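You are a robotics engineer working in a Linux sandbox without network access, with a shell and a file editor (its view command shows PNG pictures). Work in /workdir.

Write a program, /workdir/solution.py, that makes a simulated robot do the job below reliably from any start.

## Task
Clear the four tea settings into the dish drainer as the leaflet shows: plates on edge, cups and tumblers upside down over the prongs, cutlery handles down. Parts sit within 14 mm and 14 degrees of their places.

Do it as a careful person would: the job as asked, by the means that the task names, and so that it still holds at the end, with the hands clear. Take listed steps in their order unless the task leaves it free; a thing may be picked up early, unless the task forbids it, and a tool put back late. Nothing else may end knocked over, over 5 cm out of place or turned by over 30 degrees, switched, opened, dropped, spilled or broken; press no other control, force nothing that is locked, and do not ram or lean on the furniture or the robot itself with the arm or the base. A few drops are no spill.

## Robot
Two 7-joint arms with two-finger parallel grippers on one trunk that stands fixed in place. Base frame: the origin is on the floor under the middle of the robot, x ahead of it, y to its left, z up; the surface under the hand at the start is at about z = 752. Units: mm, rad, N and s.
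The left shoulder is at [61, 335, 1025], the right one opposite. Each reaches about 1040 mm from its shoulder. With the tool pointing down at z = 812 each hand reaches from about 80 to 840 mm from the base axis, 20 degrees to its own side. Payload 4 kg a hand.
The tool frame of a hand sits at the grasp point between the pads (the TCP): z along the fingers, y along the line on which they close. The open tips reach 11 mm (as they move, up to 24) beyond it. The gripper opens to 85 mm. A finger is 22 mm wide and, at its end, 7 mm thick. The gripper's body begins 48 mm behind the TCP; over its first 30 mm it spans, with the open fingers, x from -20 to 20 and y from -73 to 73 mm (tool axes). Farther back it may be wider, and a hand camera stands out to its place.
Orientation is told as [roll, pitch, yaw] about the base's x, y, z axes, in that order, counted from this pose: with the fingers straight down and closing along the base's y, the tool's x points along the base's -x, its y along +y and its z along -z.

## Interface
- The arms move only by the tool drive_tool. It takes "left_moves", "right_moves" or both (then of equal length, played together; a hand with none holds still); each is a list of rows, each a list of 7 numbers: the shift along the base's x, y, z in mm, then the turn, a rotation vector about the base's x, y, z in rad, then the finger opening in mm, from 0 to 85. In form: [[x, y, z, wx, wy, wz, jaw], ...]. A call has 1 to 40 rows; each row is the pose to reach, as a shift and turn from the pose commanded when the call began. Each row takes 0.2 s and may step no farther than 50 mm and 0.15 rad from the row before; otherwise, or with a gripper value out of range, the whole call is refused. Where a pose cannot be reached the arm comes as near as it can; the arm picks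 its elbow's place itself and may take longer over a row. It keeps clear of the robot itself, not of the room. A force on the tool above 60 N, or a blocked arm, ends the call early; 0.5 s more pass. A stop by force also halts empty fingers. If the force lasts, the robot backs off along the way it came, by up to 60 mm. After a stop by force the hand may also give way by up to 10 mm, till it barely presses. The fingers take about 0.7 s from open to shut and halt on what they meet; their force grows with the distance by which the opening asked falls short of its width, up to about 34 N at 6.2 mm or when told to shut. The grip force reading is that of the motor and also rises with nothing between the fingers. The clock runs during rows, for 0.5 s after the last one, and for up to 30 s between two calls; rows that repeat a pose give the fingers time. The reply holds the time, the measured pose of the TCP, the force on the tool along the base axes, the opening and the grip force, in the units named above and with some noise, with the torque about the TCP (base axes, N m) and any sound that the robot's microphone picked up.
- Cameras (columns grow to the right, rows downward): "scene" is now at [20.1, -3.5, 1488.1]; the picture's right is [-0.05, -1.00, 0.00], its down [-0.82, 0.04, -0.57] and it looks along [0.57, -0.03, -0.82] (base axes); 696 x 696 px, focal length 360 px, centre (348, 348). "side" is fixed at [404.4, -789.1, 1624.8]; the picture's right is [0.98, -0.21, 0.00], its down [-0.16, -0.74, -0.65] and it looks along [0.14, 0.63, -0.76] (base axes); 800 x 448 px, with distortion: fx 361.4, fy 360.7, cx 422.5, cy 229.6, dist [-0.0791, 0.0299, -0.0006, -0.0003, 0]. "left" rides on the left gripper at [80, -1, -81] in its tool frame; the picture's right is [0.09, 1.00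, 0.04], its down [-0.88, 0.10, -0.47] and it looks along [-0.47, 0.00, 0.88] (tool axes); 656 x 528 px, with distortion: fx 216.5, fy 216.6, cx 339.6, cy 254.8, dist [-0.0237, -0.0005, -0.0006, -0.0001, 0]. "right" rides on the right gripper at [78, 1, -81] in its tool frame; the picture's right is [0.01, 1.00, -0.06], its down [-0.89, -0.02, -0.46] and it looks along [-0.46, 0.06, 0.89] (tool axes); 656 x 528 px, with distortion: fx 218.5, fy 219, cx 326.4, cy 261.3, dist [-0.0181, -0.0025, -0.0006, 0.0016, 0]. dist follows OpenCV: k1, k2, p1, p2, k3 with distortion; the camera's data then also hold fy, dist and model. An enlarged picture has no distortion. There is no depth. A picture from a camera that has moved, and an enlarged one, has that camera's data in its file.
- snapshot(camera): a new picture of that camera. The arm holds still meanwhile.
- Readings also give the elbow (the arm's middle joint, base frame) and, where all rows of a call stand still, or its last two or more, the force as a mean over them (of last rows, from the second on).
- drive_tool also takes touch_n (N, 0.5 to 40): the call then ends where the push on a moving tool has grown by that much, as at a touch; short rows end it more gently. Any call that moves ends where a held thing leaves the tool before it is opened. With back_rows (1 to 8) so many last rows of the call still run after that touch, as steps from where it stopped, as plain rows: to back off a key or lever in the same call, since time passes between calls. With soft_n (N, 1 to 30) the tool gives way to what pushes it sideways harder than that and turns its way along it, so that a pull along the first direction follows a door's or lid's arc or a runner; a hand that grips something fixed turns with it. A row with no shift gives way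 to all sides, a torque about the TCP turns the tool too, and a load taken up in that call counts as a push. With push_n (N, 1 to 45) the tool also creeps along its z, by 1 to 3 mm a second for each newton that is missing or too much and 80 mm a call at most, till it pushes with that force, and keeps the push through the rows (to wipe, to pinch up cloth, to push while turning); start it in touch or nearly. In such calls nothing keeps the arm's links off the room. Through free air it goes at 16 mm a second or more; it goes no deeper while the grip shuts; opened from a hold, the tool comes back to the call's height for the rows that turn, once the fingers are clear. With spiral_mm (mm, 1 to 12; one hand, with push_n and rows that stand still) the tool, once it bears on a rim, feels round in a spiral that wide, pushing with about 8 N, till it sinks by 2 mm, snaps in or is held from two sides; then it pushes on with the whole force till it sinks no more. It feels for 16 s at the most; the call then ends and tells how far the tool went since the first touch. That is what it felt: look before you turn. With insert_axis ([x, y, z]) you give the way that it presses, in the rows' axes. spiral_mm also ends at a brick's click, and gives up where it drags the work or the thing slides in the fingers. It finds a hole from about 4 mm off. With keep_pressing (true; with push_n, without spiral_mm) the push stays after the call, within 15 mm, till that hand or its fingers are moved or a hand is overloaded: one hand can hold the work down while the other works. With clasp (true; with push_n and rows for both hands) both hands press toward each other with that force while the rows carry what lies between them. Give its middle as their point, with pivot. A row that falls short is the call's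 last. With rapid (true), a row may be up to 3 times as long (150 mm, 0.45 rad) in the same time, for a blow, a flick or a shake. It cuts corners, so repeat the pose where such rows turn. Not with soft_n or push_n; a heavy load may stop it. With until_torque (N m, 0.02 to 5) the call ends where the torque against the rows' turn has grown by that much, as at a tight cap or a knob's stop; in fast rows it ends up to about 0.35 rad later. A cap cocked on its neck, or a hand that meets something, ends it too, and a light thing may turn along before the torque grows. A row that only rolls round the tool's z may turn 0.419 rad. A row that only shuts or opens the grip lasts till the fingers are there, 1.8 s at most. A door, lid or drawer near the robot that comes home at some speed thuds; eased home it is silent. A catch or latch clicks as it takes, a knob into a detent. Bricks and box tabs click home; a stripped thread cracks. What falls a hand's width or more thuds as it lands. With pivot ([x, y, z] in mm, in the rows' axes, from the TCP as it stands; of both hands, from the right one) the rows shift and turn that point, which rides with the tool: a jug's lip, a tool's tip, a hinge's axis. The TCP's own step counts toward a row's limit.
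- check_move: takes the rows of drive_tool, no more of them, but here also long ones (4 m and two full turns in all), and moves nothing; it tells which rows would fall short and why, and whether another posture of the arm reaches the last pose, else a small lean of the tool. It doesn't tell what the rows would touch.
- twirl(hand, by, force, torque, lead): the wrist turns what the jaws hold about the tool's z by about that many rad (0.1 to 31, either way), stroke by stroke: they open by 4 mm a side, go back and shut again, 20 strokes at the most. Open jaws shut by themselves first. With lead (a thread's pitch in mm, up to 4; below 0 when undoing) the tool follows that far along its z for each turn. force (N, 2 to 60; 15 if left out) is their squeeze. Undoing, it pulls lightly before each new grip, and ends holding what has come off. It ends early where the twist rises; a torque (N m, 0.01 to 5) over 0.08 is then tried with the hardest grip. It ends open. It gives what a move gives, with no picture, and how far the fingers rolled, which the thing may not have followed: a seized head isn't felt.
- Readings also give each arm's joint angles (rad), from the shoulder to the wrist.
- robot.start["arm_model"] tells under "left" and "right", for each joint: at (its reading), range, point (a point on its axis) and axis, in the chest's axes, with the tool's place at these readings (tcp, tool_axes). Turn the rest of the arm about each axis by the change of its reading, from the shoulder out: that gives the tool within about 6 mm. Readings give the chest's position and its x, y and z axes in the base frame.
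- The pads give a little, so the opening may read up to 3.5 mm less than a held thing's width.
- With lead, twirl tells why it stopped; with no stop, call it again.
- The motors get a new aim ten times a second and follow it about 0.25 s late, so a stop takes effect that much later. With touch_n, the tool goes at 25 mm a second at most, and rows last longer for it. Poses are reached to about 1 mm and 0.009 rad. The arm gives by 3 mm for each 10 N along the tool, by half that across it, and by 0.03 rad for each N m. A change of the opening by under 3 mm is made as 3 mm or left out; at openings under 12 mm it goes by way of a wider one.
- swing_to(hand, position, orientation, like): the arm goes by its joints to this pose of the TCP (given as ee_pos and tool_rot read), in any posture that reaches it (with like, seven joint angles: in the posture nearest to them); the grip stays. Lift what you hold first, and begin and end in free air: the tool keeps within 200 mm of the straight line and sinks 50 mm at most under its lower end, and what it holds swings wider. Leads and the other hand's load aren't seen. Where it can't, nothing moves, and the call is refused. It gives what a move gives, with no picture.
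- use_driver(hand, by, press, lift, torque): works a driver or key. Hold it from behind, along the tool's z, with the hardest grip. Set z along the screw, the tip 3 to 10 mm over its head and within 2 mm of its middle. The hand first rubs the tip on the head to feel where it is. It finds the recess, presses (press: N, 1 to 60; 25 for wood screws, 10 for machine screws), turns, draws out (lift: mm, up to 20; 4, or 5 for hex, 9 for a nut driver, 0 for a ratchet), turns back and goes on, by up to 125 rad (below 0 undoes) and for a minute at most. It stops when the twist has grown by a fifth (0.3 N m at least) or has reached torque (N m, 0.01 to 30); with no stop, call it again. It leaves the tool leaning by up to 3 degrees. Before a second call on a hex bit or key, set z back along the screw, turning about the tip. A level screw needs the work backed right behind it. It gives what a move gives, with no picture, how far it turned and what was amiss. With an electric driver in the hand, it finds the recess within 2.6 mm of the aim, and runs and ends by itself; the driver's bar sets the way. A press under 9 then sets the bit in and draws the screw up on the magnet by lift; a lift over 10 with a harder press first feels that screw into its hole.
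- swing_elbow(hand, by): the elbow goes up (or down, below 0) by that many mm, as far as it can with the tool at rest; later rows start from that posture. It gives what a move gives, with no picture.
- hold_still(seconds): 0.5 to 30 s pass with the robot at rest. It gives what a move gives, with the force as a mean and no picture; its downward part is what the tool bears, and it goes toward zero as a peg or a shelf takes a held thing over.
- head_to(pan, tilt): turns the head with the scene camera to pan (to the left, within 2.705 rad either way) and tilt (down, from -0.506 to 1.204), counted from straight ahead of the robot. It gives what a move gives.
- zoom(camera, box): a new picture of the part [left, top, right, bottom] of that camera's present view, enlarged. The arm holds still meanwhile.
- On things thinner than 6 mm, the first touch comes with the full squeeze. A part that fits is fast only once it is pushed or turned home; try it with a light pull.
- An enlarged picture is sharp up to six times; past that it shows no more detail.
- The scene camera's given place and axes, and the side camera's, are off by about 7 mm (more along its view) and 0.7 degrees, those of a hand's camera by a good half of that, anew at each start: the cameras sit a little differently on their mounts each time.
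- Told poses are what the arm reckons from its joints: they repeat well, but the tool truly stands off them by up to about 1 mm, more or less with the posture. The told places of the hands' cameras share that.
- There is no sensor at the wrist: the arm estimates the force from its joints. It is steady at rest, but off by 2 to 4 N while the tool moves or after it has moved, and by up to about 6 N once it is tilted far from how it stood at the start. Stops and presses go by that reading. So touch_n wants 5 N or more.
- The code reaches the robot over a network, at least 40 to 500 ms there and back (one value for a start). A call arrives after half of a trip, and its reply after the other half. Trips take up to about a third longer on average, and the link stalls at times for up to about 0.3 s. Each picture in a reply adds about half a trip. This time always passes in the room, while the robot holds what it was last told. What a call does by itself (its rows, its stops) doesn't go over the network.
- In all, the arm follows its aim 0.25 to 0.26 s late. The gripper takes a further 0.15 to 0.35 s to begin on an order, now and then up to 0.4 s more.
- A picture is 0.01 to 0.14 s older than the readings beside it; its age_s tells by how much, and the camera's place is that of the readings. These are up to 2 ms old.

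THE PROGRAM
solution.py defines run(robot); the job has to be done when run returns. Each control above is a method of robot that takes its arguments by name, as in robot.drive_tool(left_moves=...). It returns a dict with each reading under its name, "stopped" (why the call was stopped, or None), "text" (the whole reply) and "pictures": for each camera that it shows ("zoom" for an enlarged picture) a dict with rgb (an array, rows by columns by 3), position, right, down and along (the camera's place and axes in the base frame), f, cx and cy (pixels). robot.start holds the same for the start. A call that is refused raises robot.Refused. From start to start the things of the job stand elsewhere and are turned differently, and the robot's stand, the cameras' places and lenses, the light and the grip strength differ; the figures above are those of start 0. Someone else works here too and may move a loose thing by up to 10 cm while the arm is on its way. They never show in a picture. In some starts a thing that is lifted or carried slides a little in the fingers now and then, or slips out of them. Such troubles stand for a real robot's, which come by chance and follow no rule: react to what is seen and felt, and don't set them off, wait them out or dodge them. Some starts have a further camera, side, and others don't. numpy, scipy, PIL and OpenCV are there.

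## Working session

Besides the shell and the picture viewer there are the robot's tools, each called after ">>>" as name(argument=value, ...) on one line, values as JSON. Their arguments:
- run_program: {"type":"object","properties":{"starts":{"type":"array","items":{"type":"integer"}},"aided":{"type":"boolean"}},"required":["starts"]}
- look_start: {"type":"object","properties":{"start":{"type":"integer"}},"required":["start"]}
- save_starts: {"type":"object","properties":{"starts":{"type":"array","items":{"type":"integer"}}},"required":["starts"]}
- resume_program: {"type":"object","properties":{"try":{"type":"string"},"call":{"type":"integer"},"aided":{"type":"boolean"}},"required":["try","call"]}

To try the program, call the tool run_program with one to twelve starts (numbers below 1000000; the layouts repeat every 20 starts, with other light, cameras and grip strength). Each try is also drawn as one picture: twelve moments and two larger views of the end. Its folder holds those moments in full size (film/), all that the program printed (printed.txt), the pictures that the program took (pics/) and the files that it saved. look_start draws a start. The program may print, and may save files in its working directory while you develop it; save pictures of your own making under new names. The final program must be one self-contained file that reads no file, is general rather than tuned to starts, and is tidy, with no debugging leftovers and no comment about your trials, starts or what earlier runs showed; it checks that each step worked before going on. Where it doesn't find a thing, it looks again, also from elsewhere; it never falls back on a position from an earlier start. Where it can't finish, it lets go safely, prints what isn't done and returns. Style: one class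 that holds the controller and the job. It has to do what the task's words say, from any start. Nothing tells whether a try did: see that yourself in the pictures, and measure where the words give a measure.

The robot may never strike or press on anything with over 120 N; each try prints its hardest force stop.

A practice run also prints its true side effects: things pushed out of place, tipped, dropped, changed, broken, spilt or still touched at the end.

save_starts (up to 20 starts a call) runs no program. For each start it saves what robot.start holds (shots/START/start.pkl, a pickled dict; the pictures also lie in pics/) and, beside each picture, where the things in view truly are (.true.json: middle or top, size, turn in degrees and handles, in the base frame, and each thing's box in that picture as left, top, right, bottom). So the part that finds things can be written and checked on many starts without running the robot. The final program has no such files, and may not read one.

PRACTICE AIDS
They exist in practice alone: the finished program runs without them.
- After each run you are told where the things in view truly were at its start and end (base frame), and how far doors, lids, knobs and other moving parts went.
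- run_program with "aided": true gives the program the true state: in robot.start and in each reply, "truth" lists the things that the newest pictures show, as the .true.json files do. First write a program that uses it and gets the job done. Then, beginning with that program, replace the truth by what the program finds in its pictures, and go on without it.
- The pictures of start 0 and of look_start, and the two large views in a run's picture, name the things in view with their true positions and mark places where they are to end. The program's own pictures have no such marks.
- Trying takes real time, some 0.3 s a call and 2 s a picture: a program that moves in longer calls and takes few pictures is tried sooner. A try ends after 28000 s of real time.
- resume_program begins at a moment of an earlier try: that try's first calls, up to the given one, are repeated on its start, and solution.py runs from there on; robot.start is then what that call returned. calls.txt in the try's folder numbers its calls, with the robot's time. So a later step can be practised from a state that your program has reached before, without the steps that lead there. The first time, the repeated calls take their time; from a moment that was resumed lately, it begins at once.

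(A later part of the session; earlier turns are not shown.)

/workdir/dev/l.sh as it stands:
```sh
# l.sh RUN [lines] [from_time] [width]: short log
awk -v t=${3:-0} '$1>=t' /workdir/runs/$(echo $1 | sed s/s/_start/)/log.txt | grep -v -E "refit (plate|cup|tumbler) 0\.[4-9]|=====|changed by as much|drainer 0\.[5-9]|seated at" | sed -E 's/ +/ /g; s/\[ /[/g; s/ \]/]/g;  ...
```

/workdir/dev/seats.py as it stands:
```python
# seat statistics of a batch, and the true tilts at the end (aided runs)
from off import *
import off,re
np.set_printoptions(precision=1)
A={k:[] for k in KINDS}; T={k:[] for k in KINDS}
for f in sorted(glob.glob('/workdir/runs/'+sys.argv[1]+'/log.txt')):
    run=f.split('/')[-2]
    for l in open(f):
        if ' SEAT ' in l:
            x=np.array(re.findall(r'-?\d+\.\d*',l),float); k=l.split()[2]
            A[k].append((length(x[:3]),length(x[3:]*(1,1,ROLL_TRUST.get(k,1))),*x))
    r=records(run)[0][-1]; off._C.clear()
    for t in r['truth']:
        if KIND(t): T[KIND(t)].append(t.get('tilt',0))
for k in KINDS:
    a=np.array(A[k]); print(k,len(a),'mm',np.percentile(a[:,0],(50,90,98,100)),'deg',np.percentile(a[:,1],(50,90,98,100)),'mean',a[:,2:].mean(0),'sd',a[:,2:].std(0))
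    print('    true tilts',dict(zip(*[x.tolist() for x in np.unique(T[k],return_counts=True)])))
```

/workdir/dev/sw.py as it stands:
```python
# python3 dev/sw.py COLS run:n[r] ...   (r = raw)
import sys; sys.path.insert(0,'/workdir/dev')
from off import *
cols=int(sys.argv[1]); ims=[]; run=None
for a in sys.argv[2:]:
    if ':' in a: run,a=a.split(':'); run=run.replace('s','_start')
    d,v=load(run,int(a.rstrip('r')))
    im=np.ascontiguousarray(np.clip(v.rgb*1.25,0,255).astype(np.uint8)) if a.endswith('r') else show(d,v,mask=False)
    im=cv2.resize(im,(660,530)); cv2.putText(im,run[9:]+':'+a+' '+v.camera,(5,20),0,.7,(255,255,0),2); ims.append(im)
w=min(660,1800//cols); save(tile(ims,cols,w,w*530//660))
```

>>> run_program(starts=[160,161,162,163,164,165,166,167,168,169,180,181], aided=true)

```text
start 160: the program ran to its end; ended at 1429 s after 948 calls; force stops 0; side effects: none; picture: runs/039_start160/film.png
truly, at the start (base frame, mm): dish drainer middle [557.0, -53.0, 799.0], turned -97.0 degrees; blue cake plate middle [429.0, 254.0, 762.0], turned -62.0 degrees; cake fork middle [420.0, 272.0, 773.0], turned 28.0 degrees; coffee spoon middle [438.0, 240.0, 771.0], turned -152.0 degrees; blue cup middle [680.0, 407.0, 778.0], turned -129.0 degrees; yellow tumbler middle [666.0, -493.0, 790.0], turned 95.0 degrees; blue cake plate middle [616.0, 276.0, 762.0], turned -94.0 degrees; cake fork middle [618.0, 295.0, 773.0], turned -4.0 degrees; coffee spoon middle [616.0, 253.0, 772.0], turned 176.0 degrees; blue cup middle [591.0, 414.0, 778.0], turned 96.0 degrees; yellow tumbler middle [572.0, -491.0, 790.0], turned 59.0 degrees; blue cake plate middle [500.0, -371.0, 762.0], turned 3.0 degrees; cake fork middle [480.0,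 -372.0, 773.0], turned 93.0 degrees; coffee spoon middle [520.0, -370.0, 771.0], turned 93.0 degrees; blue cup middle [444.0, -531.0, 778.0], turned -103.0 degrees; yellow tumbler middle [389.0, 454.0, 790.0], turned -93.0 degrees
truly, at the end (base frame, mm): dish drainer middle [557.0, -53.0, 799.0], turned -97.0 degrees; blue cake plate middle [629.0, 109.0, 839.0], turned -7.0 degrees; cake fork middle [503.0, 7.0, 826.0], turned 80.0 degrees; coffee spoon middle [457.0, 8.0, 820.0], turned 84.0 degrees; blue cup middle [507.0, -192.0, 789.0], turned -97.0 degrees; yellow tumbler middle [519.0, -97.0, 800.0], turned 178.0 degrees; blue cake plate middle [623.0, 63.0, 839.0], turned 175.0 degrees; cake fork middle [508.0, 50.0, 826.0], turned 78.0 degrees; coffee spoon middle [462.0, 50.0, 820.0], turned 74.0 degrees; blue cup middle [571.0, -201.0, 789.0], turned -98.0 degrees; yellow tumbler middle [584.0, -104.0, 800.0], turned -146.0 degrees; blue cake plate middle [617.0, 17.0, 839.0], turned 176.0 degrees; cake fork middle [518.0, 134.0, 826.0], turned 88.0 degrees; coffee spoon middle [473.0, 135.0, 820.0], turned 79.0 degrees; blue cup middle [442.0, -185.0, 789.0], turned -100.0 degrees; yellow tumbler middle [647.0, -111.0, 800.0], turned 70.0 degrees
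All four settings are in the drainer.

start 161: the program ran to its end; ended at 1643 s after 1024 calls; force stops 0; side effects: none; picture: runs/039_start161/film.png
truly, at the start (base frame, mm): dish drainer middle [506.0, 2.0, 791.0], turned -97.0 degrees; blue cake plate middle [387.0, 323.0, 753.0], turned -60.0 degrees; cake fork middle [377.0, 340.0, 765.0], turned 30.0 degrees; coffee spoon middle [392.0, 316.0, 762.0], turned -147.0 degrees; blue cup middle [439.0, 519.0, 770.0], turned -10.0 degrees; yellow tumbler middle [381.0, 468.0, 781.0], turned 120.0 degrees; blue cake plate middle [585.0, 320.0, 753.0], turned -124.0 degrees; cake fork middle [597.0, 336.0, 765.0], turned -34.0 degrees; coffee spoon middle [574.0, 300.0, 763.0], turned 146.0 degrees; blue cup middle [442.0, -492.0, 770.0], turned -25.0 degrees; yellow tumbler middle [619.0, 505.0, 781.0], turned 85.0 degrees; blue cake plate middle [345.0, -305.0, 753.0], turned 74.0 degrees; cake fork middle [339.0, -324.0, 765.0], turned 164.0 degrees; coffee spoon middle [350.0, -282.0, 763.0], turned -16.0 degrees; blue cup middle [350.0, -448.0, 770.0], turned -108.0 degrees; yellow tumbler middle [534.0, 515.0, 781.0], turned -91.0 degrees
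truly, at the end (base frame, mm): dish drainer middle [506.0, 2.0, 791.0], turned -97.0 degrees; blue cake plate middle [579.0, 167.0, 832.0], turned -8.0 degrees; cake fork middle [451.0, 64.0, 819.0], turned 85.0 degrees; coffee spoon middle [405.0, 64.0, 811.0], turned 82.0 degrees; blue cup middle [585.0, -155.0, 780.0], turned -100.0 degrees; yellow tumbler middle [598.0, -57.0, 792.0], turned 123.0 degrees; blue cake plate middle [573.0, 120.0, 833.0], turned 174.0 degrees; cake fork middle [456.0, 107.0, 819.0], turned 80.0 degrees; coffee spoon middle [408.0, 107.0, 811.0], turned 90.0 degrees; blue cup middle [454.0, -138.0, 780.0], turned -97.0 degrees; yellow tumbler middle [402.0, -33.0, 792.0], turned 14.0 degrees; blue cake plate middle [567.0, 74.0, 831.0], turned 172.0 degrees; cake fork middle [468.0, 192.0, 818.0], turned 84.0 degrees; coffee spoon middle [415.0, 194.0, 811.0], turned 123.0 degrees; blue cup middle [520.0, -147.0, 780.0], turned -95.0 degrees; yellow tumbler middle [533.0, -49.0, 792.0], turned 24.0 degrees
All four settings are in the drainer.

start 162: the program ran to its end; ended at 1666 s after 933 calls; force stops 0; side effects: none; picture: runs/039_start162/film.png
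truly, at the start (base frame, mm): dish drainer middle [547.0, -59.0, 794.0], turned -99.0 degrees; blue cake plate middle [501.0, 285.0, 755.0], turned -66.0 degrees; cake fork middle [493.0, 303.0, 767.0], turned 24.0 degrees; coffee spoon middle [510.0, 269.0, 765.0], turned -156.0 degrees; blue cup middle [445.0, 430.0, 773.0], turned 111.0 degrees; yellow tumbler middle [701.0, -514.0, 784.0], turned 125.0 degrees; blue cake plate middle [683.0, 267.0, 755.0], turned -104.0 degrees; cake fork middle [688.0, 287.0, 767.0], turned -17.0 degrees; coffee spoon middle [678.0, 246.0, 765.0], turned -14.0 degrees; blue cup middle [678.0, 434.0, 773.0], turned 53.0 degrees; yellow tumbler middle [768.0, 428.0, 784.0], turned 87.0 degrees; blue cake plate middle [427.0, -364.0, 755.0], turned 168.0 degrees; cake fork middle [447.0, -368.0, 767.0], turned -101.0 degrees; coffee spoon middle [406.0, -359.0, 765.0], turned -102.0 degrees; blue cup middle [521.0, 411.0, 773.0], turned -109.0 degrees; yellow tumbler middle [515.0, -509.0, 784.0], turned -85.0 degrees
truly, at the end (base frame, mm): dish drainer middle [547.0, -59.0, 794.0], turned -99.0 degrees; blue cake plate middle [628.0, 109.0, 837.0], turned -10.0 degrees; cake fork middle [492.0, 7.0, 822.0], turned 77.0 degrees; coffee spoon middle [444.0, 10.0, 816.0], turned 81.0 degrees; blue cup middle [621.0, -221.0, 783.0], turned -100.0 degrees; yellow tumbler middle [437.0, -90.0, 795.0], turned 107.0 degrees; blue cake plate middle [620.0, 61.0, 836.0], turned 176.0 degrees; cake fork middle [500.0, 51.0, 823.0], turned 74.0 degrees; coffee spoon middle [452.0, 54.0, 816.0], turned 79.0 degrees; blue cup middle [488.0, -200.0, 783.0], turned -100.0 degrees; yellow tumbler middle [638.0, -124.0, 795.0], turned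 -106.0 degrees; blue cake plate middle [612.0, 13.0, 837.0], turned 176.0 degrees; cake fork middle [515.0, 140.0, 822.0], turned 75.0 degrees; coffee spoon middle [467.0, 142.0, 816.0], turned 83.0 degrees; blue cup middle [554.0, -211.0, 783.0], turned -101.0 degrees; yellow tumbler middle [504.0, -100.0, 795.0], turned 36.0 degrees
All four settings are in the drainer.

start 163: the program ran to its end; ended at 1755 s after 1016 calls; force stops 0; side effects: none; picture: runs/039_start163/film.png
truly, at the start (base frame, mm): dish drainer middle [602.0, -10.0, 798.0], turned -94.0 degrees; blue cake plate middle [582.0, 302.0, 761.0], turned -68.0 degrees; cake fork middle [575.0, 320.0, 772.0], turned 22.0 degrees; coffee spoon middle [589.0, 283.0, 770.0], turned 19.0 degrees; blue cup middle [443.0, -519.0, 777.0], turned -169.0 degrees; yellow tumbler middle [747.0, 426.0, 789.0], turned 82.0 degrees; blue cake plate middle [775.0, 285.0, 761.0], turned -132.0 degrees; cake fork middle [788.0, 299.0, 772.0], turned -42.0 degrees; coffee spoon middle [761.0, 267.0, 771.0], turned 138.0 degrees; blue cup middle [610.0, 443.0, 777.0], turned 42.0 degrees; yellow tumbler middle [828.0, 460.0, 789.0], turned 36.0 degrees; blue cake plate middle [504.0, -328.0, 761.0], turned -84.0 degrees; cake fork middle [502.0, -309.0, 771.0], turned -5.0 degrees; coffee spoon middle [506.0, -348.0, 770.0], turned 6.0 degrees; blue cup middle [654.0, -498.0, 777.0], turned 123.0 degrees; yellow tumbler middle [519.0, 476.0, 789.0], turned -132.0 degrees
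truly, at the end (base frame, mm): dish drainer middle [602.0, -10.0, 798.0], turned -94.0 degrees; blue cake plate middle [666.0, 155.0, 838.0], turned 170.0 degrees; cake fork middle [545.0, 48.0, 825.0], turned 73.0 degrees; coffee spoon middle [500.0, 47.0, 818.0], turned 82.0 degrees; blue cup middle [622.0, -155.0, 788.0], turned -94.0 degrees; yellow tumbler middle [629.0, -59.0, 799.0], turned -136.0 degrees; blue cake plate middle [662.0, 109.0, 838.0], turned 176.0 degrees; cake fork middle [548.0, 90.0, 825.0], turned 83.0 degrees; coffee spoon middle [502.0, 89.0, 819.0], turned 84.0 degrees; blue cup middle [687.0, -159.0, 788.0], turned -94.0 degrees; yellow tumbler middle [565.0, -53.0, 799.0], turned -111.0 degrees; blue cake plate middle [659.0, 63.0, 838.0], turned 172.0 degrees; cake fork middle [557.0, 175.0, 824.0], turned 87.0 degrees; coffee spoon middle [510.0, 174.0, 819.0], turned 80.0 degrees; blue cup middle [494.0, -144.0, 788.0], turned -95.0 degrees; yellow tumbler middle [692.0, -63.0, 799.0], turned 109.0 degrees
All four settings are in the drainer.

start 164: the program ran to its end; ended at 1475 s after 920 calls; force stops 0; side effects: none; picture: runs/039_start164/film.png
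truly, at the start (base frame, mm): dish drainer middle [546.0, 9.0, 799.0], turned -81.0 degrees; blue cake plate middle [490.0, 320.0, 759.0], turned -75.0 degrees; cake fork middle [485.0, 340.0, 771.0], turned 15.0 degrees; coffee spoon middle [496.0, 299.0, 770.0], turned 21.0 degrees; blue cup middle [435.0, 526.0, 777.0], turned 108.0 degrees; yellow tumbler middle [535.0, 489.0, 789.0], turned 92.0 degrees; blue cake plate middle [683.0, 334.0, 759.0], turned -117.0 degrees; cake fork middle [693.0, 352.0, 771.0], turned -27.0 degrees; coffee spoon middle [674.0, 315.0, 770.0], turned -27.0 degrees; blue cup middle [631.0, 464.0, 777.0], turned 44.0 degrees; yellow tumbler middle [724.0, 475.0, 789.0], turned 53.0 degrees; blue cake plate middle [435.0, -330.0, 759.0], turned -91.0 degrees; cake fork middle [435.0, -309.0, 771.0], turned -1.0 degrees; coffee spoon middle [435.0, -351.0, 770.0], turned -1.0 degrees; blue cup middle [569.0, -454.0, 777.0], turned 89.0 degrees; yellow tumbler middle [389.0, -442.0, 789.0], turned -142.0 degrees
truly, at the end (base frame, mm): dish drainer middle [546.0, 9.0, 799.0], turned -81.0 degrees; blue cake plate middle [572.0, 195.0, 841.0], turned 9.0 degrees; cake fork middle [474.0, 56.0, 828.0], turned 88.0 degrees; coffee spoon middle [428.0, 43.0, 821.0], turned 94.0 degrees; blue cup middle [670.0, -125.0, 788.0], turned -79.0 degrees; yellow tumbler middle [653.0, -24.0, 800.0], turned -64.0 degrees; blue cake plate middle [579.0, 147.0, 841.0], turned -171.0 degrees; cake fork middle [467.0, 100.0, 828.0], turned 88.0 degrees; coffee spoon middle [421.0, 88.0, 821.0], turned 98.0 degrees; blue cup middle [602.0, -136.0, 788.0], turned -80.0 degrees; yellow tumbler middle [587.0, -35.0, 800.0], turned -115.0 degrees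; blue cake plate middle [587.0, 98.0, 841.0], turned -112.0 degrees; cake fork middle [454.0, 189.0, 827.0], turned 98.0 degrees; coffee spoon middle [407.0, 176.0, 821.0], turned 101.0 degrees; blue cup middle [466.0, -155.0, 788.0], turned -84.0 degrees; yellow tumbler middle [518.0, -46.0, 800.0], turned 70.0 degrees
All four settings are in the drainer.

start 165: the program ran to its end; ended at 1555 s after 957 calls; force stops 0; side effects: none; picture: runs/039_start165/film.png
truly, at the start (base frame, mm): dish drainer middle [543.0, 35.0, 808.0], turned -91.0 degrees; blue cake plate middle [402.0, 347.0, 770.0], turned -77.0 degrees; cake fork middle [398.0, 366.0, 782.0], turned 13.0 degrees; coffee spoon middle [407.0, 331.0, 779.0], turned -167.0 degrees; blue cup middle [570.0, 513.0, 787.0], turned -49.0 degrees; yellow tumbler middle [476.0, 489.0, 798.0], turned 105.0 degrees; blue cake plate middle [603.0, 343.0, 770.0], turned -115.0 degrees; cake fork middle [611.0, 361.0, 782.0], turned -25.0 degrees; coffee spoon middle [594.0, 321.0, 780.0], turned 155.0 degrees; blue cup middle [668.0, 529.0, 787.0], turned -33.0 degrees; yellow tumbler middle [344.0, 469.0, 798.0], turned 68.0 degrees; blue cake plate middle [417.0, -273.0, 770.0], turned -110.0 degrees; cake fork middle [424.0, -255.0, 782.0], turned -20.0 degrees; coffee spoon middle [409.0, -292.0, 780.0], turned -20.0 degrees; blue cup middle [370.0, -458.0, 787.0], turned -108.0 degrees; yellow tumbler middle [482.0, -474.0, 798.0], turned -97.0 degrees
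truly, at the end (base frame, mm): dish drainer middle [543.0, 35.0, 808.0], turned -91.0 degrees; blue cake plate middle [596.0, 206.0, 849.0], turned 1.0 degrees; cake fork middle [482.0, 89.0, 836.0], turned 88.0 degrees; coffee spoon middle [436.0, 85.0, 828.0], turned 89.0 degrees; blue cup middle [641.0, -114.0, 797.0], turned -89.0 degrees; yellow tumbler middle [575.0, -13.0, 809.0], turned -47.0 degrees; blue cake plate middle [596.0, 159.0, 848.0], turned -178.0 degrees; cake fork middle [482.0, 133.0, 836.0], turned 85.0 degrees; coffee spoon middle [435.0, 128.0, 828.0], turned 86.0 degrees; blue cup middle [573.0, -112.0, 797.0], turned -90.0 degrees; yellow tumbler middle [640.0, -14.0, 809.0], turned 82.0 degrees; blue cake plate middle [595.0, 113.0, 848.0], turned -175.0 degrees; cake fork middle [483.0, 219.0, 835.0], turned 84.0 degrees; coffee spoon middle [437.0, 214.0, 829.0], turned 92.0 degrees; blue cup middle [507.0, -111.0, 797.0], turned -92.0 degrees; yellow tumbler middle [509.0, -12.0, 809.0], turned -3.0 degrees
All four settings are in the drainer.

start 166: the program ran to its end; ended at 1834 s after 1026 calls; force stops 0; side effects: none; picture: runs/039_start166/film.png
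truly, at the start (base frame, mm): dish drainer middle [515.0, -94.0, 789.0], turned -91.0 degrees; blue cake plate middle [357.0, 263.0, 751.0], turned -84.0 degrees; cake fork middle [355.0, 282.0, 763.0], turned 6.0 degrees; coffee spoon middle [360.0, 246.0, 761.0], turned -174.0 degrees; blue cup middle [569.0, -564.0, 768.0], turned 93.0 degrees; yellow tumbler middle [424.0, 360.0, 779.0], turned 123.0 degrees; blue cake plate middle [561.0, 267.0, 751.0], turned -94.0 degrees; cake fork middle [562.0, 287.0, 763.0], turned -4.0 degrees; coffee spoon middle [560.0, 244.0, 761.0], turned 176.0 degrees; blue cup middle [502.0, 398.0, 768.0], turned 83.0 degrees; yellow tumbler middle [571.0, 388.0, 779.0], turned 120.0 degrees; blue cake plate middle [413.0, -385.0, 751.0], turned -88.0 degrees; cake fork middle [413.0, -366.0, 763.0], turned 2.0 degrees; coffee spoon middle [414.0, -406.0, 761.0], turned 2.0 degrees; blue cup middle [496.0, -574.0, 768.0], turned 71.0 degrees; yellow tumbler middle [290.0, 385.0, 779.0], turned -103.0 degrees
truly, at the end (base frame, mm): dish drainer middle [515.0, -94.0, 789.0], turned -91.0 degrees; blue cake plate middle [569.0, 77.0, 829.0], turned 1.0 degrees; cake fork middle [455.0, -39.0, 816.0], turned 86.0 degrees; coffee spoon middle [409.0, -43.0, 810.0], turned 88.0 degrees; blue cup middle [414.0, -237.0, 778.0], turned -89.0 degrees; yellow tumbler middle [547.0, -140.0, 790.0], turned 126.0 degrees; blue cake plate middle [569.0, 31.0, 829.0], turned 145.0 degrees; cake fork middle [455.0, 4.0, 816.0], turned 87.0 degrees; coffee spoon middle [409.0, 0.0, 810.0], turned 89.0 degrees; blue cup middle [610.0, -240.0, 778.0], turned -89.0 degrees; yellow tumbler middle [481.0, -140.0, 790.0], turned 168.0 degrees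; blue cake plate middle [568.0, -16.0, 829.0], turned -2.0 degrees; cake fork middle [457.0, 90.0, 816.0], turned 83.0 degrees; coffee spoon middle [411.0, 86.0, 810.0], turned 83.0 degrees; blue cup middle [480.0, -237.0, 778.0], turned -89.0 degrees; yellow tumbler middle [612.0, -142.0, 790.0], turned -118.0 degrees
All four settings are in the drainer.

start 167: the program ran to its end; ended at 1594 s after 942 calls; force stops 0; side effects: none; picture: runs/039_start167/film.png
truly, at the start (base frame, mm): dish drainer middle [657.0, -59.0, 802.0], turned -92.0 degrees; blue cake plate middle [556.0, 253.0, 765.0], turned -75.0 degrees; cake fork middle [551.0, 272.0, 776.0], turned 15.0 degrees; coffee spoon middle [561.0, 237.0, 774.0], turned -165.0 degrees; blue cup middle [779.0, -531.0, 782.0], turned -83.0 degrees; yellow tumbler middle [716.0, 389.0, 793.0], turned 123.0 degrees; blue cake plate middle [766.0, 248.0, 765.0], turned -91.0 degrees; cake fork middle [766.0, 268.0, 776.0], turned -1.0 degrees; coffee spoon middle [765.0, 228.0, 774.0], turned -7.0 degrees; blue cup middle [622.0, 387.0, 782.0], turned 38.0 degrees; yellow tumbler middle [804.0, 386.0, 793.0], turned 89.0 degrees; blue cake plate middle [566.0, -389.0, 765.0], turned -93.0 degrees; cake fork middle [568.0, -370.0, 776.0], turned -3.0 degrees; coffee spoon middle [565.0, -410.0, 774.0], turned -3.0 degrees; blue cup middle [542.0, -540.0, 782.0], turned -95.0 degrees; yellow tumbler middle [623.0, -538.0, 793.0], turned -104.0 degrees
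truly, at the end (base frame, mm): dish drainer middle [658.0, -59.0, 802.0], turned -92.0 degrees; blue cake plate middle [716.0, 111.0, 843.0], turned 178.0 degrees; cake fork middle [599.0, -2.0, 829.0], turned 88.0 degrees; coffee spoon middle [552.0, -6.0, 823.0], turned 86.0 degrees; blue cup middle [554.0, -200.0, 792.0], turned -92.0 degrees; yellow tumbler middle [688.0, -108.0, 803.0], turned -164.0 degrees; blue cake plate middle [714.0, 64.0, 843.0], turned -176.0 degrees; cake fork middle [600.0, 41.0, 830.0], turned 84.0 degrees; coffee spoon middle [553.0, 37.0, 823.0], turned 90.0 degrees; blue cup middle [749.0, -208.0, 792.0], turned -93.0 degrees; yellow tumbler middle [623.0, -103.0, 803.0], turned 158.0 degrees; blue cake plate middle [712.0, 17.0, 843.0], turned 176.0 degrees; cake fork middle [605.0, 127.0, 830.0], turned 84.0 degrees; coffee spoon middle [556.0, 124.0, 823.0], turned 69.0 degrees; blue cup middle [685.0, -206.0, 792.0], turned -93.0 degrees; yellow tumbler middle [556.0, -103.0, 803.0], turned 2.0 degrees
All four settings are in the drainer.

start 168: the program ran to its end; ended at 2044 s after 1027 calls; force stops 0; side effects: none; picture: runs/039_start168/film.png
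truly, at the start (base frame, mm): dish drainer middle [590.0, 90.0, 790.0], turned -86.0 degrees; blue cake plate middle [466.0, 386.0, 752.0], turned -176.0 degrees; cake fork middle [486.0, 387.0, 764.0], turned -87.0 degrees; coffee spoon middle [451.0, 384.0, 762.0], turned 94.0 degrees; blue cup middle [750.0, 614.0, 769.0], turned 9.0 degrees; yellow tumbler middle [657.0, -370.0, 781.0], turned 118.0 degrees; blue cake plate middle [662.0, 396.0, 752.0], turned -118.0 degrees; cake fork middle [671.0, 413.0, 764.0], turned -28.0 degrees; coffee spoon middle [652.0, 374.0, 762.0], turned 152.0 degrees; blue cup middle [580.0, -348.0, 769.0], turned -166.0 degrees; yellow tumbler middle [607.0, 544.0, 781.0], turned 81.0 degrees; blue cake plate middle [487.0, -242.0, 752.0], turned 89.0 degrees; cake fork middle [486.0, -262.0, 764.0], turned 175.0 degrees; coffee spoon middle [488.0, -221.0, 762.0], turned 179.0 degrees; blue cup middle [500.0, -375.0, 769.0], turned -90.0 degrees; yellow tumbler middle [463.0, 522.0, 781.0], turned -100.0 degrees
truly, at the end (base frame, mm): dish drainer middle [590.0, 90.0, 790.0], turned -86.0 degrees; blue cake plate middle [631.0, 267.0, 832.0], turned -177.0 degrees; cake fork middle [524.0, 140.0, 819.0], turned 96.0 degrees; coffee spoon middle [478.0, 132.0, 811.0], turned 86.0 degrees; blue cup middle [632.0, -53.0, 780.0], turned -85.0 degrees; yellow tumbler middle [559.0, 39.0, 791.0], turned 177.0 degrees; blue cake plate middle [635.0, 220.0, 831.0], turned -176.0 degrees; cake fork middle [521.0, 184.0, 818.0], turned 93.0 degrees; coffee spoon middle [475.0, 176.0, 811.0], turned 91.0 degrees; blue cup middle [499.0, -63.0, 780.0], turned -86.0 degrees; yellow tumbler middle [627.0, 44.0, 791.0], turned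 -98.0 degrees; blue cake plate middle [638.0, 173.0, 831.0], turned 10.0 degrees; cake fork middle [516.0, 272.0, 818.0], turned 93.0 degrees; coffee spoon middle [469.0, 263.0, 812.0], turned 77.0 degrees; blue cup middle [566.0, -59.0, 780.0], turned -89.0 degrees; yellow tumbler middle [692.0, 49.0, 791.0], turned 93.0 degrees
All four settings are in the drainer.

start 169: the program ran to its end; ended at 1443 s after 997 calls; force stops 0; side effects: none; picture: runs/039_start169/film.png
truly, at the start (base frame, mm): dish drainer middle [479.0, -72.0, 802.0], turned -90.0 degrees; blue cake plate middle [366.0, 255.0, 763.0], turned 24.0 degrees; cake fork middle [347.0, 247.0, 775.0], turned 114.0 degrees; coffee spoon middle [383.0, 263.0, 773.0], turned -66.0 degrees; blue cup middle [671.0, -520.0, 780.0], turned 156.0 degrees; yellow tumbler middle [420.0, 408.0, 792.0], turned 114.0 degrees; blue cake plate middle [545.0, 250.0, 763.0], turned -102.0 degrees; cake fork middle [549.0, 270.0, 775.0], turned -12.0 degrees; coffee spoon middle [544.0, 238.0, 772.0], turned 164.0 degrees; blue cup middle [515.0, 450.0, 780.0], turned 89.0 degrees; yellow tumbler middle [602.0, 440.0, 792.0], turned 85.0 degrees; blue cake plate middle [401.0, -404.0, 763.0], turned -84.0 degrees; cake fork middle [399.0, -384.0, 775.0], turned 6.0 degrees; coffee spoon middle [403.0, -425.0, 773.0], turned 6.0 degrees; blue cup middle [507.0, -507.0, 780.0], turned 60.0 degrees; yellow tumbler middle [416.0, -539.0, 792.0], turned -92.0 degrees
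truly, at the end (base frame, mm): dish drainer middle [479.0, -72.0, 802.0], turned -90.0 degrees; blue cake plate middle [532.0, 105.0, 844.0], turned 23.0 degrees; cake fork middle [416.0, -16.0, 830.0], turned 86.0 degrees; coffee spoon middle [369.0, -21.0, 823.0], turned 92.0 degrees; blue cup middle [377.0, -223.0, 791.0], turned -88.0 degrees; yellow tumbler middle [512.0, -121.0, 803.0], turned 141.0 degrees; blue cake plate middle [533.0, 57.0, 843.0], turned -6.0 degrees; cake fork middle [416.0, 28.0, 830.0], turned 80.0 degrees; coffee spoon middle [369.0, 23.0, 823.0], turned 91.0 degrees; blue cup middle [578.0, -222.0, 791.0], turned -90.0 degrees; yellow tumbler middle [445.0, -121.0, 803.0], turned -175.0 degrees; blue cake plate middle [532.0, 8.0, 843.0], turned -2.0 degrees; cake fork middle [417.0, 117.0, 829.0], turned 89.0 degrees; coffee spoon middle [370.0, 112.0, 824.0], turned 176.0 degrees; blue cup middle [510.0, -222.0, 791.0], turned -90.0 degrees; yellow tumbler middle [377.0, -121.0, 803.0], turned -34.0 degrees
All four settings are in the drainer.

start 180: the program ran to its end; ended at 1331 s after 920 calls; force stops 0; side effects: none; picture: runs/039_start180/film.png
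truly, at the start (base frame, mm): dish drainer middle [557.0, -53.0, 799.0], turned -97.0 degrees; blue cake plate middle [429.0, 254.0, 762.0], turned -62.0 degrees; cake fork middle [420.0, 272.0, 773.0], turned 28.0 degrees; coffee spoon middle [438.0, 240.0, 771.0], turned -152.0 degrees; blue cup middle [680.0, 407.0, 778.0], turned -129.0 degrees; yellow tumbler middle [666.0, -493.0, 790.0], turned 95.0 degrees; blue cake plate middle [616.0, 276.0, 762.0], turned -94.0 degrees; cake fork middle [618.0, 295.0, 773.0], turned -4.0 degrees; coffee spoon middle [616.0, 253.0, 772.0], turned 176.0 degrees; blue cup middle [591.0, 414.0, 778.0], turned 96.0 degrees; yellow tumbler middle [572.0, -491.0, 790.0], turned 59.0 degrees; blue cake plate middle [500.0, -371.0, 762.0], turned 3.0 degrees; cake fork middle [480.0, -372.0, 773.0], turned 93.0 degrees; coffee spoon middle [520.0, -370.0, 771.0], turned 93.0 degrees; blue cup middle [444.0, -531.0, 778.0], turned -103.0 degrees; yellow tumbler middle [389.0, 454.0, 790.0], turned -93.0 degrees
truly, at the end (base frame, mm): dish drainer middle [557.0, -53.0, 799.0], turned -97.0 degrees; blue cake plate middle [629.0, 109.0, 840.0], turned -7.0 degrees; cake fork middle [503.0, 7.0, 826.0], turned 81.0 degrees; coffee spoon middle [458.0, 8.0, 820.0], turned 77.0 degrees; blue cup middle [507.0, -193.0, 789.0], turned -96.0 degrees; yellow tumbler middle [519.0, -96.0, 800.0], turned 148.0 degrees; blue cake plate middle [623.0, 63.0, 839.0], turned 1.0 degrees; cake fork middle [509.0, 49.0, 826.0], turned 71.0 degrees; coffee spoon middle [463.0, 50.0, 820.0], turned 75.0 degrees; blue cup middle [571.0, -201.0, 789.0], turned -95.0 degrees; yellow tumbler middle [584.0, -104.0, 800.0], turned -136.0 degrees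; blue cake plate middle [617.0, 17.0, 839.0], turned 176.0 degrees; cake fork middle [520.0, 134.0, 826.0], turned 77.0 degrees; coffee spoon middle [472.0, 135.0, 820.0], turned 80.0 degrees; blue cup middle [440.0, -186.0, 789.0], turned -99.0 degrees; yellow tumbler middle [647.0, -113.0, 800.0], turned 66.0 degrees
All four settings are in the drainer.

start 181: the program ran to its end; ended at 1542 s after 947 calls; force stops 0; side effects: none; picture: runs/039_start181/film.png
truly, at the start (base frame, mm): dish drainer middle [506.0, 2.0, 791.0], turned -97.0 degrees; blue cake plate middle [387.0, 323.0, 753.0], turned -60.0 degrees; cake fork middle [377.0, 340.0, 765.0], turned 30.0 degrees; coffee spoon middle [392.0, 316.0, 762.0], turned -147.0 degrees; blue cup middle [439.0, 519.0, 770.0], turned -10.0 degrees; yellow tumbler middle [381.0, 468.0, 781.0], turned 120.0 degrees; blue cake plate middle [585.0, 320.0, 753.0], turned -124.0 degrees; cake fork middle [597.0, 336.0, 765.0], turned -34.0 degrees; coffee spoon middle [574.0, 300.0, 763.0], turned 146.0 degrees; blue cup middle [442.0, -492.0, 770.0], turned -25.0 degrees; yellow tumbler middle [619.0, 505.0, 781.0], turned 85.0 degrees; blue cake plate middle [345.0, -305.0, 753.0], turned 74.0 degrees; cake fork middle [339.0, -324.0, 765.0], turned 164.0 degrees; coffee spoon middle [350.0, -282.0, 763.0], turned -16.0 degrees; blue cup middle [350.0, -448.0, 770.0], turned -108.0 degrees; yellow tumbler middle [534.0, 515.0, 781.0], turned -91.0 degrees
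truly, at the end (base frame, mm): dish drainer middle [506.0, 2.0, 791.0], turned -97.0 degrees; blue cake plate middle [579.0, 167.0, 832.0], turned -6.0 degrees; cake fork middle [451.0, 64.0, 819.0], turned 73.0 degrees; coffee spoon middle [404.0, 64.0, 812.0], turned 91.0 degrees; blue cup middle [585.0, -156.0, 780.0], turned -97.0 degrees; yellow tumbler middle [594.0, -56.0, 792.0], turned 114.0 degrees; blue cake plate middle [573.0, 120.0, 832.0], turned 175.0 degrees; cake fork middle [457.0, 106.0, 819.0], turned 77.0 degrees; coffee spoon middle [408.0, 108.0, 812.0], turned 98.0 degrees; blue cup middle [454.0, -138.0, 780.0], turned -100.0 degrees; yellow tumbler middle [466.0, -42.0, 792.0], turned -152.0 degrees; blue cake plate middle [567.0, 74.0, 831.0], turned 176.0 degrees; cake fork middle [469.0, 192.0, 819.0], turned 72.0 degrees; coffee spoon middle [421.0, 193.0, 811.0], turned 87.0 degrees; blue cup middle [520.0, -146.0, 780.0], turned -97.0 degrees; yellow tumbler middle [531.0, -48.0, 792.0], turned -36.0 degrees
All four settings are in the drainer.
```

```bash
cd /workdir; grep TROUBLE runs/039_*/log.txt | sed -E 's/runs\/039_start//; s/\/log.txt: */ /; s/TROUBLE //' ; cd dev && export OMP_NUM_THREADS=1 OPENBLAS_NUM_THREADS=1 && python3 -W ignore seats.py '039_*' | cut -c1-200; cd ..; for s in 161 169; do grep -B1 "SEAT spoon 0" runs/039_start$s/log.txt | grep -E "FIT|SEAT" | sed -E 's/ +/ /g; s/\[ /[/g' | cut -c1-150; done
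```

```text
160 1272 a tumbler slipped out of the right hand
161 1315 the right hand did not get hold of a tumbler
161 1340 the right hand did not get hold of a tumbler
161 1367 the right hand did not get hold of a tumbler
163 715 a plate slipped out of the left hand
163 1196 a cup has turned in the fingers
163 1235 a cup does not sit in its place
165 1367 a tumbler is no longer where it was
166 273 a spoon slipped out of the right hand
166 1027 a cup slipped out of the left hand
166 1315 a cup is no longer where it was
168 619 a fork slipped out of the right hand
168 1072 a plate slipped out of the right hand
168 1818 a tumbler is no longer where it was
169 281 a spoon slipped out of the right hand
169 950 a cup is no longer where it was
spoon 144 mm [2.  3.2 4.3 6.5] deg [5.  7.4 8.6 9. ] mean [-1.3  0.4 -0.4  0.5 -4.6  1.7] sd [1.  1.2 0.9 1.4 1.5 4. ]
    true tilts {90: 1, 93: 1, 94: 2, 95: 7, 96: 9, 97: 9, 98: 7}
fork 144 mm [7.1 8.2 9.2 9.5] deg [ 7.9  9.9 11.1 12.6] mean [-6.6 -0.6 -2.1 -0.9 -7.1  3.8] sd [0.9 1.  0.9 1.  1.6 3.9]
    true tilts {96: 3, 97: 18, 98: 4, 99: 4, 100: 3, 101: 4}
plate 96 mm [2.4 3.3 3.6 3.6] deg [2.5 3.5 4.2 4.6] mean [-1.9  0.5 -0.2 -0.  -2.5 -0. ] sd [0.5 1.  1.1 0.  0.8 0. ]
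    true tilts {87: 26, 88: 10}
cup 100 mm [ 1.1  2.  18.8 18.8] deg [2.  3.5 5.  7.7] mean [-0.6  0.8 -0.1  0.6  1.1  0.1] sd [2.8 2.6 0.4 1.5 0.8 1.4]
    true tilts {180: 36}
tumbler 96 mm [0.9 1.6 2.2 2.5] deg [0.3 0.6 0.9 1.5] mean [ 0.1  0.1  0.1 -0.1  0.   0. ] sd [0.7 0.6 0.4 0.4 0.2 0. ]
    true tilts {180: 36}
 280 v57 FIT spoon 0.54 [421. 191. 813.] y100 t97 | err [1. -2.3 0.7] y89 t97 [1.3 -0.8 0.1] d [0.3 -1.2 -0.7 -4.1 -1.6 3.1] 0 0.53 0.53
 280 SEAT spoon 0 [0.7 -0. 0.8] [2.1 -7.4 3. ]
 632 v117 FIT spoon 0.56 [420. 191. 812.] y102 t98 | err [0.2 -2.2 -0.1] y95 t97 [1.7 -1.2 0.2] d [-0.8 0.1 -0.8 -0.3 -0.5 -1.4] 0 0.53 0.56
 632 SEAT spoon 0 [0.7 -0.8 -0. ] [2.6 -7.6 1.5]
1623 v287 FIT spoon 0.51 [415. 193. 813.] y121 t97 | err [-0.2 -1.4 2. ] y123 t98 [-2.5 2.8 -0.7] d [-5.4 1.8 1.1 0.3 -3.2 -2.3] 0 0.49 0.57
1623 SEAT spoon 0 [-0.5 -6.4 1.1] [5.5 -7. -1. ]
 264 v57 FIT spoon 0.52 [370. 110. 823.] y80 t92 | err [0.4 -2.1 -1.5] y180 t90 [-0.4 -2.3 0. ] d [0.8 -0.2 0.7 1.3 0.9 4.7] 0 0.49 0.52
 264 SEAT spoon 0 [-0.1 1.4 -1.4] [-0.5 -2.3 4.8]
 639 v130 FIT spoon 0.51 [370. 110. 823.] y142 t92 | err [0.4 -2.5 -0.5] y179 t90 [2. -1.6 0.1] d [-0. -0.4 0.9 0.7 -2.4 -0.5] 0 0.48 0.52
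 639 SEAT spoon 0 [0.3 1.4 -0.5] [1.9 -1.6 4.2]
1428 v292 FIT spoon 0.49 [371. 110. 824.] y168 t91 | err [1.2 -2. 0.2] y176 t90 [2.7 -0.6 0.1] d [0.8 0.4 0.8 1.2 -0.8 -4.8] 0 0.44 0.51
1428 SEAT spoon 0 [-0.2 2.2 0.3] [2.7 -0.5 -0.6]
```

```bash
cd /workdir; sh dev/l.sh 039s161 26 1283 175; echo; sh dev/l.sh 039s163 12 1160 165
```

```text
1285 gripped 45.5 want 46.5 [-0.2, 1.1, 1.5]
1289 meet cost 6.2 [-300. 34. 265.] [-1. 1.4 -1.2 1.1 -0.3 1.5 0.3] [-0.1 1.4 -1.2 1.3 -1. 0.5 1.3]
1305 v224 FIT tumbler 0.20 [577. 330. 1009.] y-0 t90 | err [0. -27.7 0.] y-180 t90 d [0. 0. 0. 0. 0. 0.] 0 0.11 0.16 0.20
1312 taken 0.0 want 43.6 [-0.8, -0.7, 0.1] [-2.1, 0.6, 1.2]
1315 TROUBLE the right hand did not get hold of a tumbler
1315 meet cost 4.1 [-300. 34. 265.] [-1. 1.4 -1.2 1.1 -0.3 1.5 0.3] [-0.1 1.4 -1.2 1.3 -1. 0.5 1.3]
1331 v227 FIT tumbler 0.19 [577. 330. 1009.] y-0 t90 | err [0.2 -28.1 1.] y-180 t90 d [0. 0. 0. 0. 0. 0.] 0 0.11 0.15 0.22
1338 taken 0.0 want 43.6 [-0.6, 0.1, 0.9] [-1.8, -0.3, 1.1]
1340 TROUBLE the right hand did not get hold of a tumbler
1340 meet cost 3.4 [-300. 34. 265.] [-1. 1.4 -1.2 1.1 -0.3 1.5 0.3] [-0.1 1.4 -1.2 1.3 -1. 0.5 1.3]
1357 v230 FIT tumbler 0.19 [577. 330. 1009.] y-0 t90 | err [0.1 -27.9 0.8] y-180 t90 d [0. 0. 0. 0. 0. 0.] 0 0.09 0.15 0.23
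1364 taken 0.0 want 43.6 [-1.8, -0.8, -0.7] [-0.9, 0.8, 1.9]
1367 TROUBLE the right hand did not get hold of a tumbler
1367 put down left tumbler [292.2 -106. 78.8] [0. 0. 1.]
1391 touched -14.039565981464534 [0.4, 1.5, -0.5]
1410 SEARCH tumbler 238 [88. 64.5 61.6 48.8 45.4 41.8 42.3 41.4 39.3 44.3 37.3 39.9]
1427 examined 241 [362.9 -277. 781.8] [90.1 67.6]
1427 v241 found tumbler 0.90 [364. -278. 783.] y-0 t1 | err [0.1 -0.8 2.2] y28 t0 
1434 pick right mouth cost 0.1 z [0. 0. -1.] jaw 67 [-0.7 0.9 -1. 1.2 0.8 1.4 0.]
1442 gripped 46.0 want 46.5 [0.6, 0.7, 1.8]
1445 meet cost 4.5 [300. 26. 230.] [-1.2 1.4 -1.2 1.4 -0.3 1.4 -0.1] [0. 1.2 -0.9 1.6 -1.7 0.7 -1.]
1461 v246 FIT tumbler 0.83 [494. -335. 973.] y-0 t89 d [0.7 -0.6 -0.9 -0.8 0.2 0.3] 0 0.80 0.76 0.88
1468 taken 42.3 want 43.6 [-2.1, -0.5, 1.6] [-1.9, 0.4, -0.8]
1471 place left 2 cost 1.4 z [0. 0. -1.] [0.7 0.7 -0.2 1.3 0.1 1.2 -1.]
1480 v248 FIT tumbler 0.91 [466. -42. 851.] y-78 t180 d [-0.9 -0.3 1.2 0.1 0. -0.3] 0 0.90 0.89
1487 touched 0.5580337840867742 [-0.1, 0.0, 1.5]

1172 v197 FIT cup 0.74 [604. -346. 953.] y88 t84 d [-0.1 -0.3 0.7 -0.8 -0.1 0.6] 0 0.00 0.00 0.00
1180 taken 48.4 want 47.9 [3.3, -0.3, 1.5] [-1.8, 0.1, -2.9]
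1183 place left 2 cost 1.8 z [0.2 0.2 -1.] [1. 1.1 0.3 0.6 -0. 1.5 -1.5]
1191 v199 FIT cup 0.40 [557. -151. 835.] y-94 t173 d [-0.5 -0.6 1.5 -4.7 5.2 -0.2] 0 0.00 0.00
1193 v201 FIT cup 0.37 [554. -142. 851.] y-92 t155 d [-4.3 -4. 4.4 -16.4 18.9 -0.2] 1 0.00 0.00
1196 TROUBLE a cup has turned in the fingers
1196 place left 2 cost 2.2 z [0.5 0.4 -0.8] [1.2 1.2 0.7 0.6 0. 1.5 -1.6]
1200 v203 FIT cup 0.42 [562. -145. 829.] y-94 t155 d [5.4 5.3 -0.7 14.5 -19.9 -2.7] 1 0.00 0.00
1202 v205 FIT cup 0.47 [557. -139. 844.] y-95 t178 d [-0.1 -0.8 1.3 1.9 -1.7 -0.3] 0 0.00 0.00
1202 drainer 0.45 0.46
1202 drainer search [41.6 42.9 24.8 29.8]
1213 touched 8.848390509214596 [0.5, 2.2, 4.6]
```

```bash
cd /workdir && export OMP_NUM_THREADS=1 OPENBLAS_NUM_THREADS=1; sh dev/l.sh 039s163 9 1214 165; awk '$1>=1270 && $1<=1285' runs/039_start161/log.txt | grep -E "tumbler|pick" | sed -E 's/ +/ /g' | cut -c1-150; python3 -W ignore dev/sw.py 4 039s161:221 222 223 224 039s163:198 199 200 201
```

```text
1222 v209 FIT cup 0.68 [572. -138. 787.] y-92 t179 | err [-50.1 17.1 -1.1] y-94 t180 d [13.9 12.8 -0.8 0.5 -0. 2.5] 1 0.00 0.00
1222 SEAT cup 2 [-13.8 12.8 -0.8] [0. 0.5 2.5]
1226 v211 FIT cup 0.65 [571. -138. 787.] y-95 t179 | err [-50.6 17. -1.2] y-94 t180 d [13.9 12.7 -0.7 1. -0.6 0.] 1 0.00 0.00 0.00 0.00
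1226 SEAT cup 2 [-13.7 12.8 -0.7] [0.6 1.1 0.]
1235 v213 FIT cup 0.65 [572. -138. 787.] y-92 t179 | err [-50.2 17. -1.1] y-94 t180 d [13.8 12.7 -0.6 0.9 0.3 2.5] 1 0.00 0.00 0.00 0.00 0.00 0.00
1235 SEAT cup 2 [-13.8 12.7 -0.6] [-0.3 0.8 2.5]
1235 TROUBLE a cup does not sit in its place
1235 SEAT cup 2 [-13.8 12.7 -0.6] [-0.3 0.8 2.5]
1247 pick right foot cost 0.7 z [-0. 0. -1.] jaw 68 [-0.1 0.9 -1. 1.3 0.8 1.3 1.4]
1277 v220 refit tumbler 0.93 [619. 505. 782.] y0 t0 | err [0. 0.1 0.8] y85 t0 d [ 0.4 -0.2 0. 0. 0. -0. ]
1277 pick left mouth cost 0.1 z [ 0. 0. -1.] jaw 67 [-0.6 0.8 -0.6 1.1 0.4 1.3 0.8]
1280 v221 refit tumbler 0.96 [619. 505. 782.] y0 t0 | err [-0.2 0.4 0.8] y85 t0 d [-0.2 0.3 0. 0. 0. -0. ]
```

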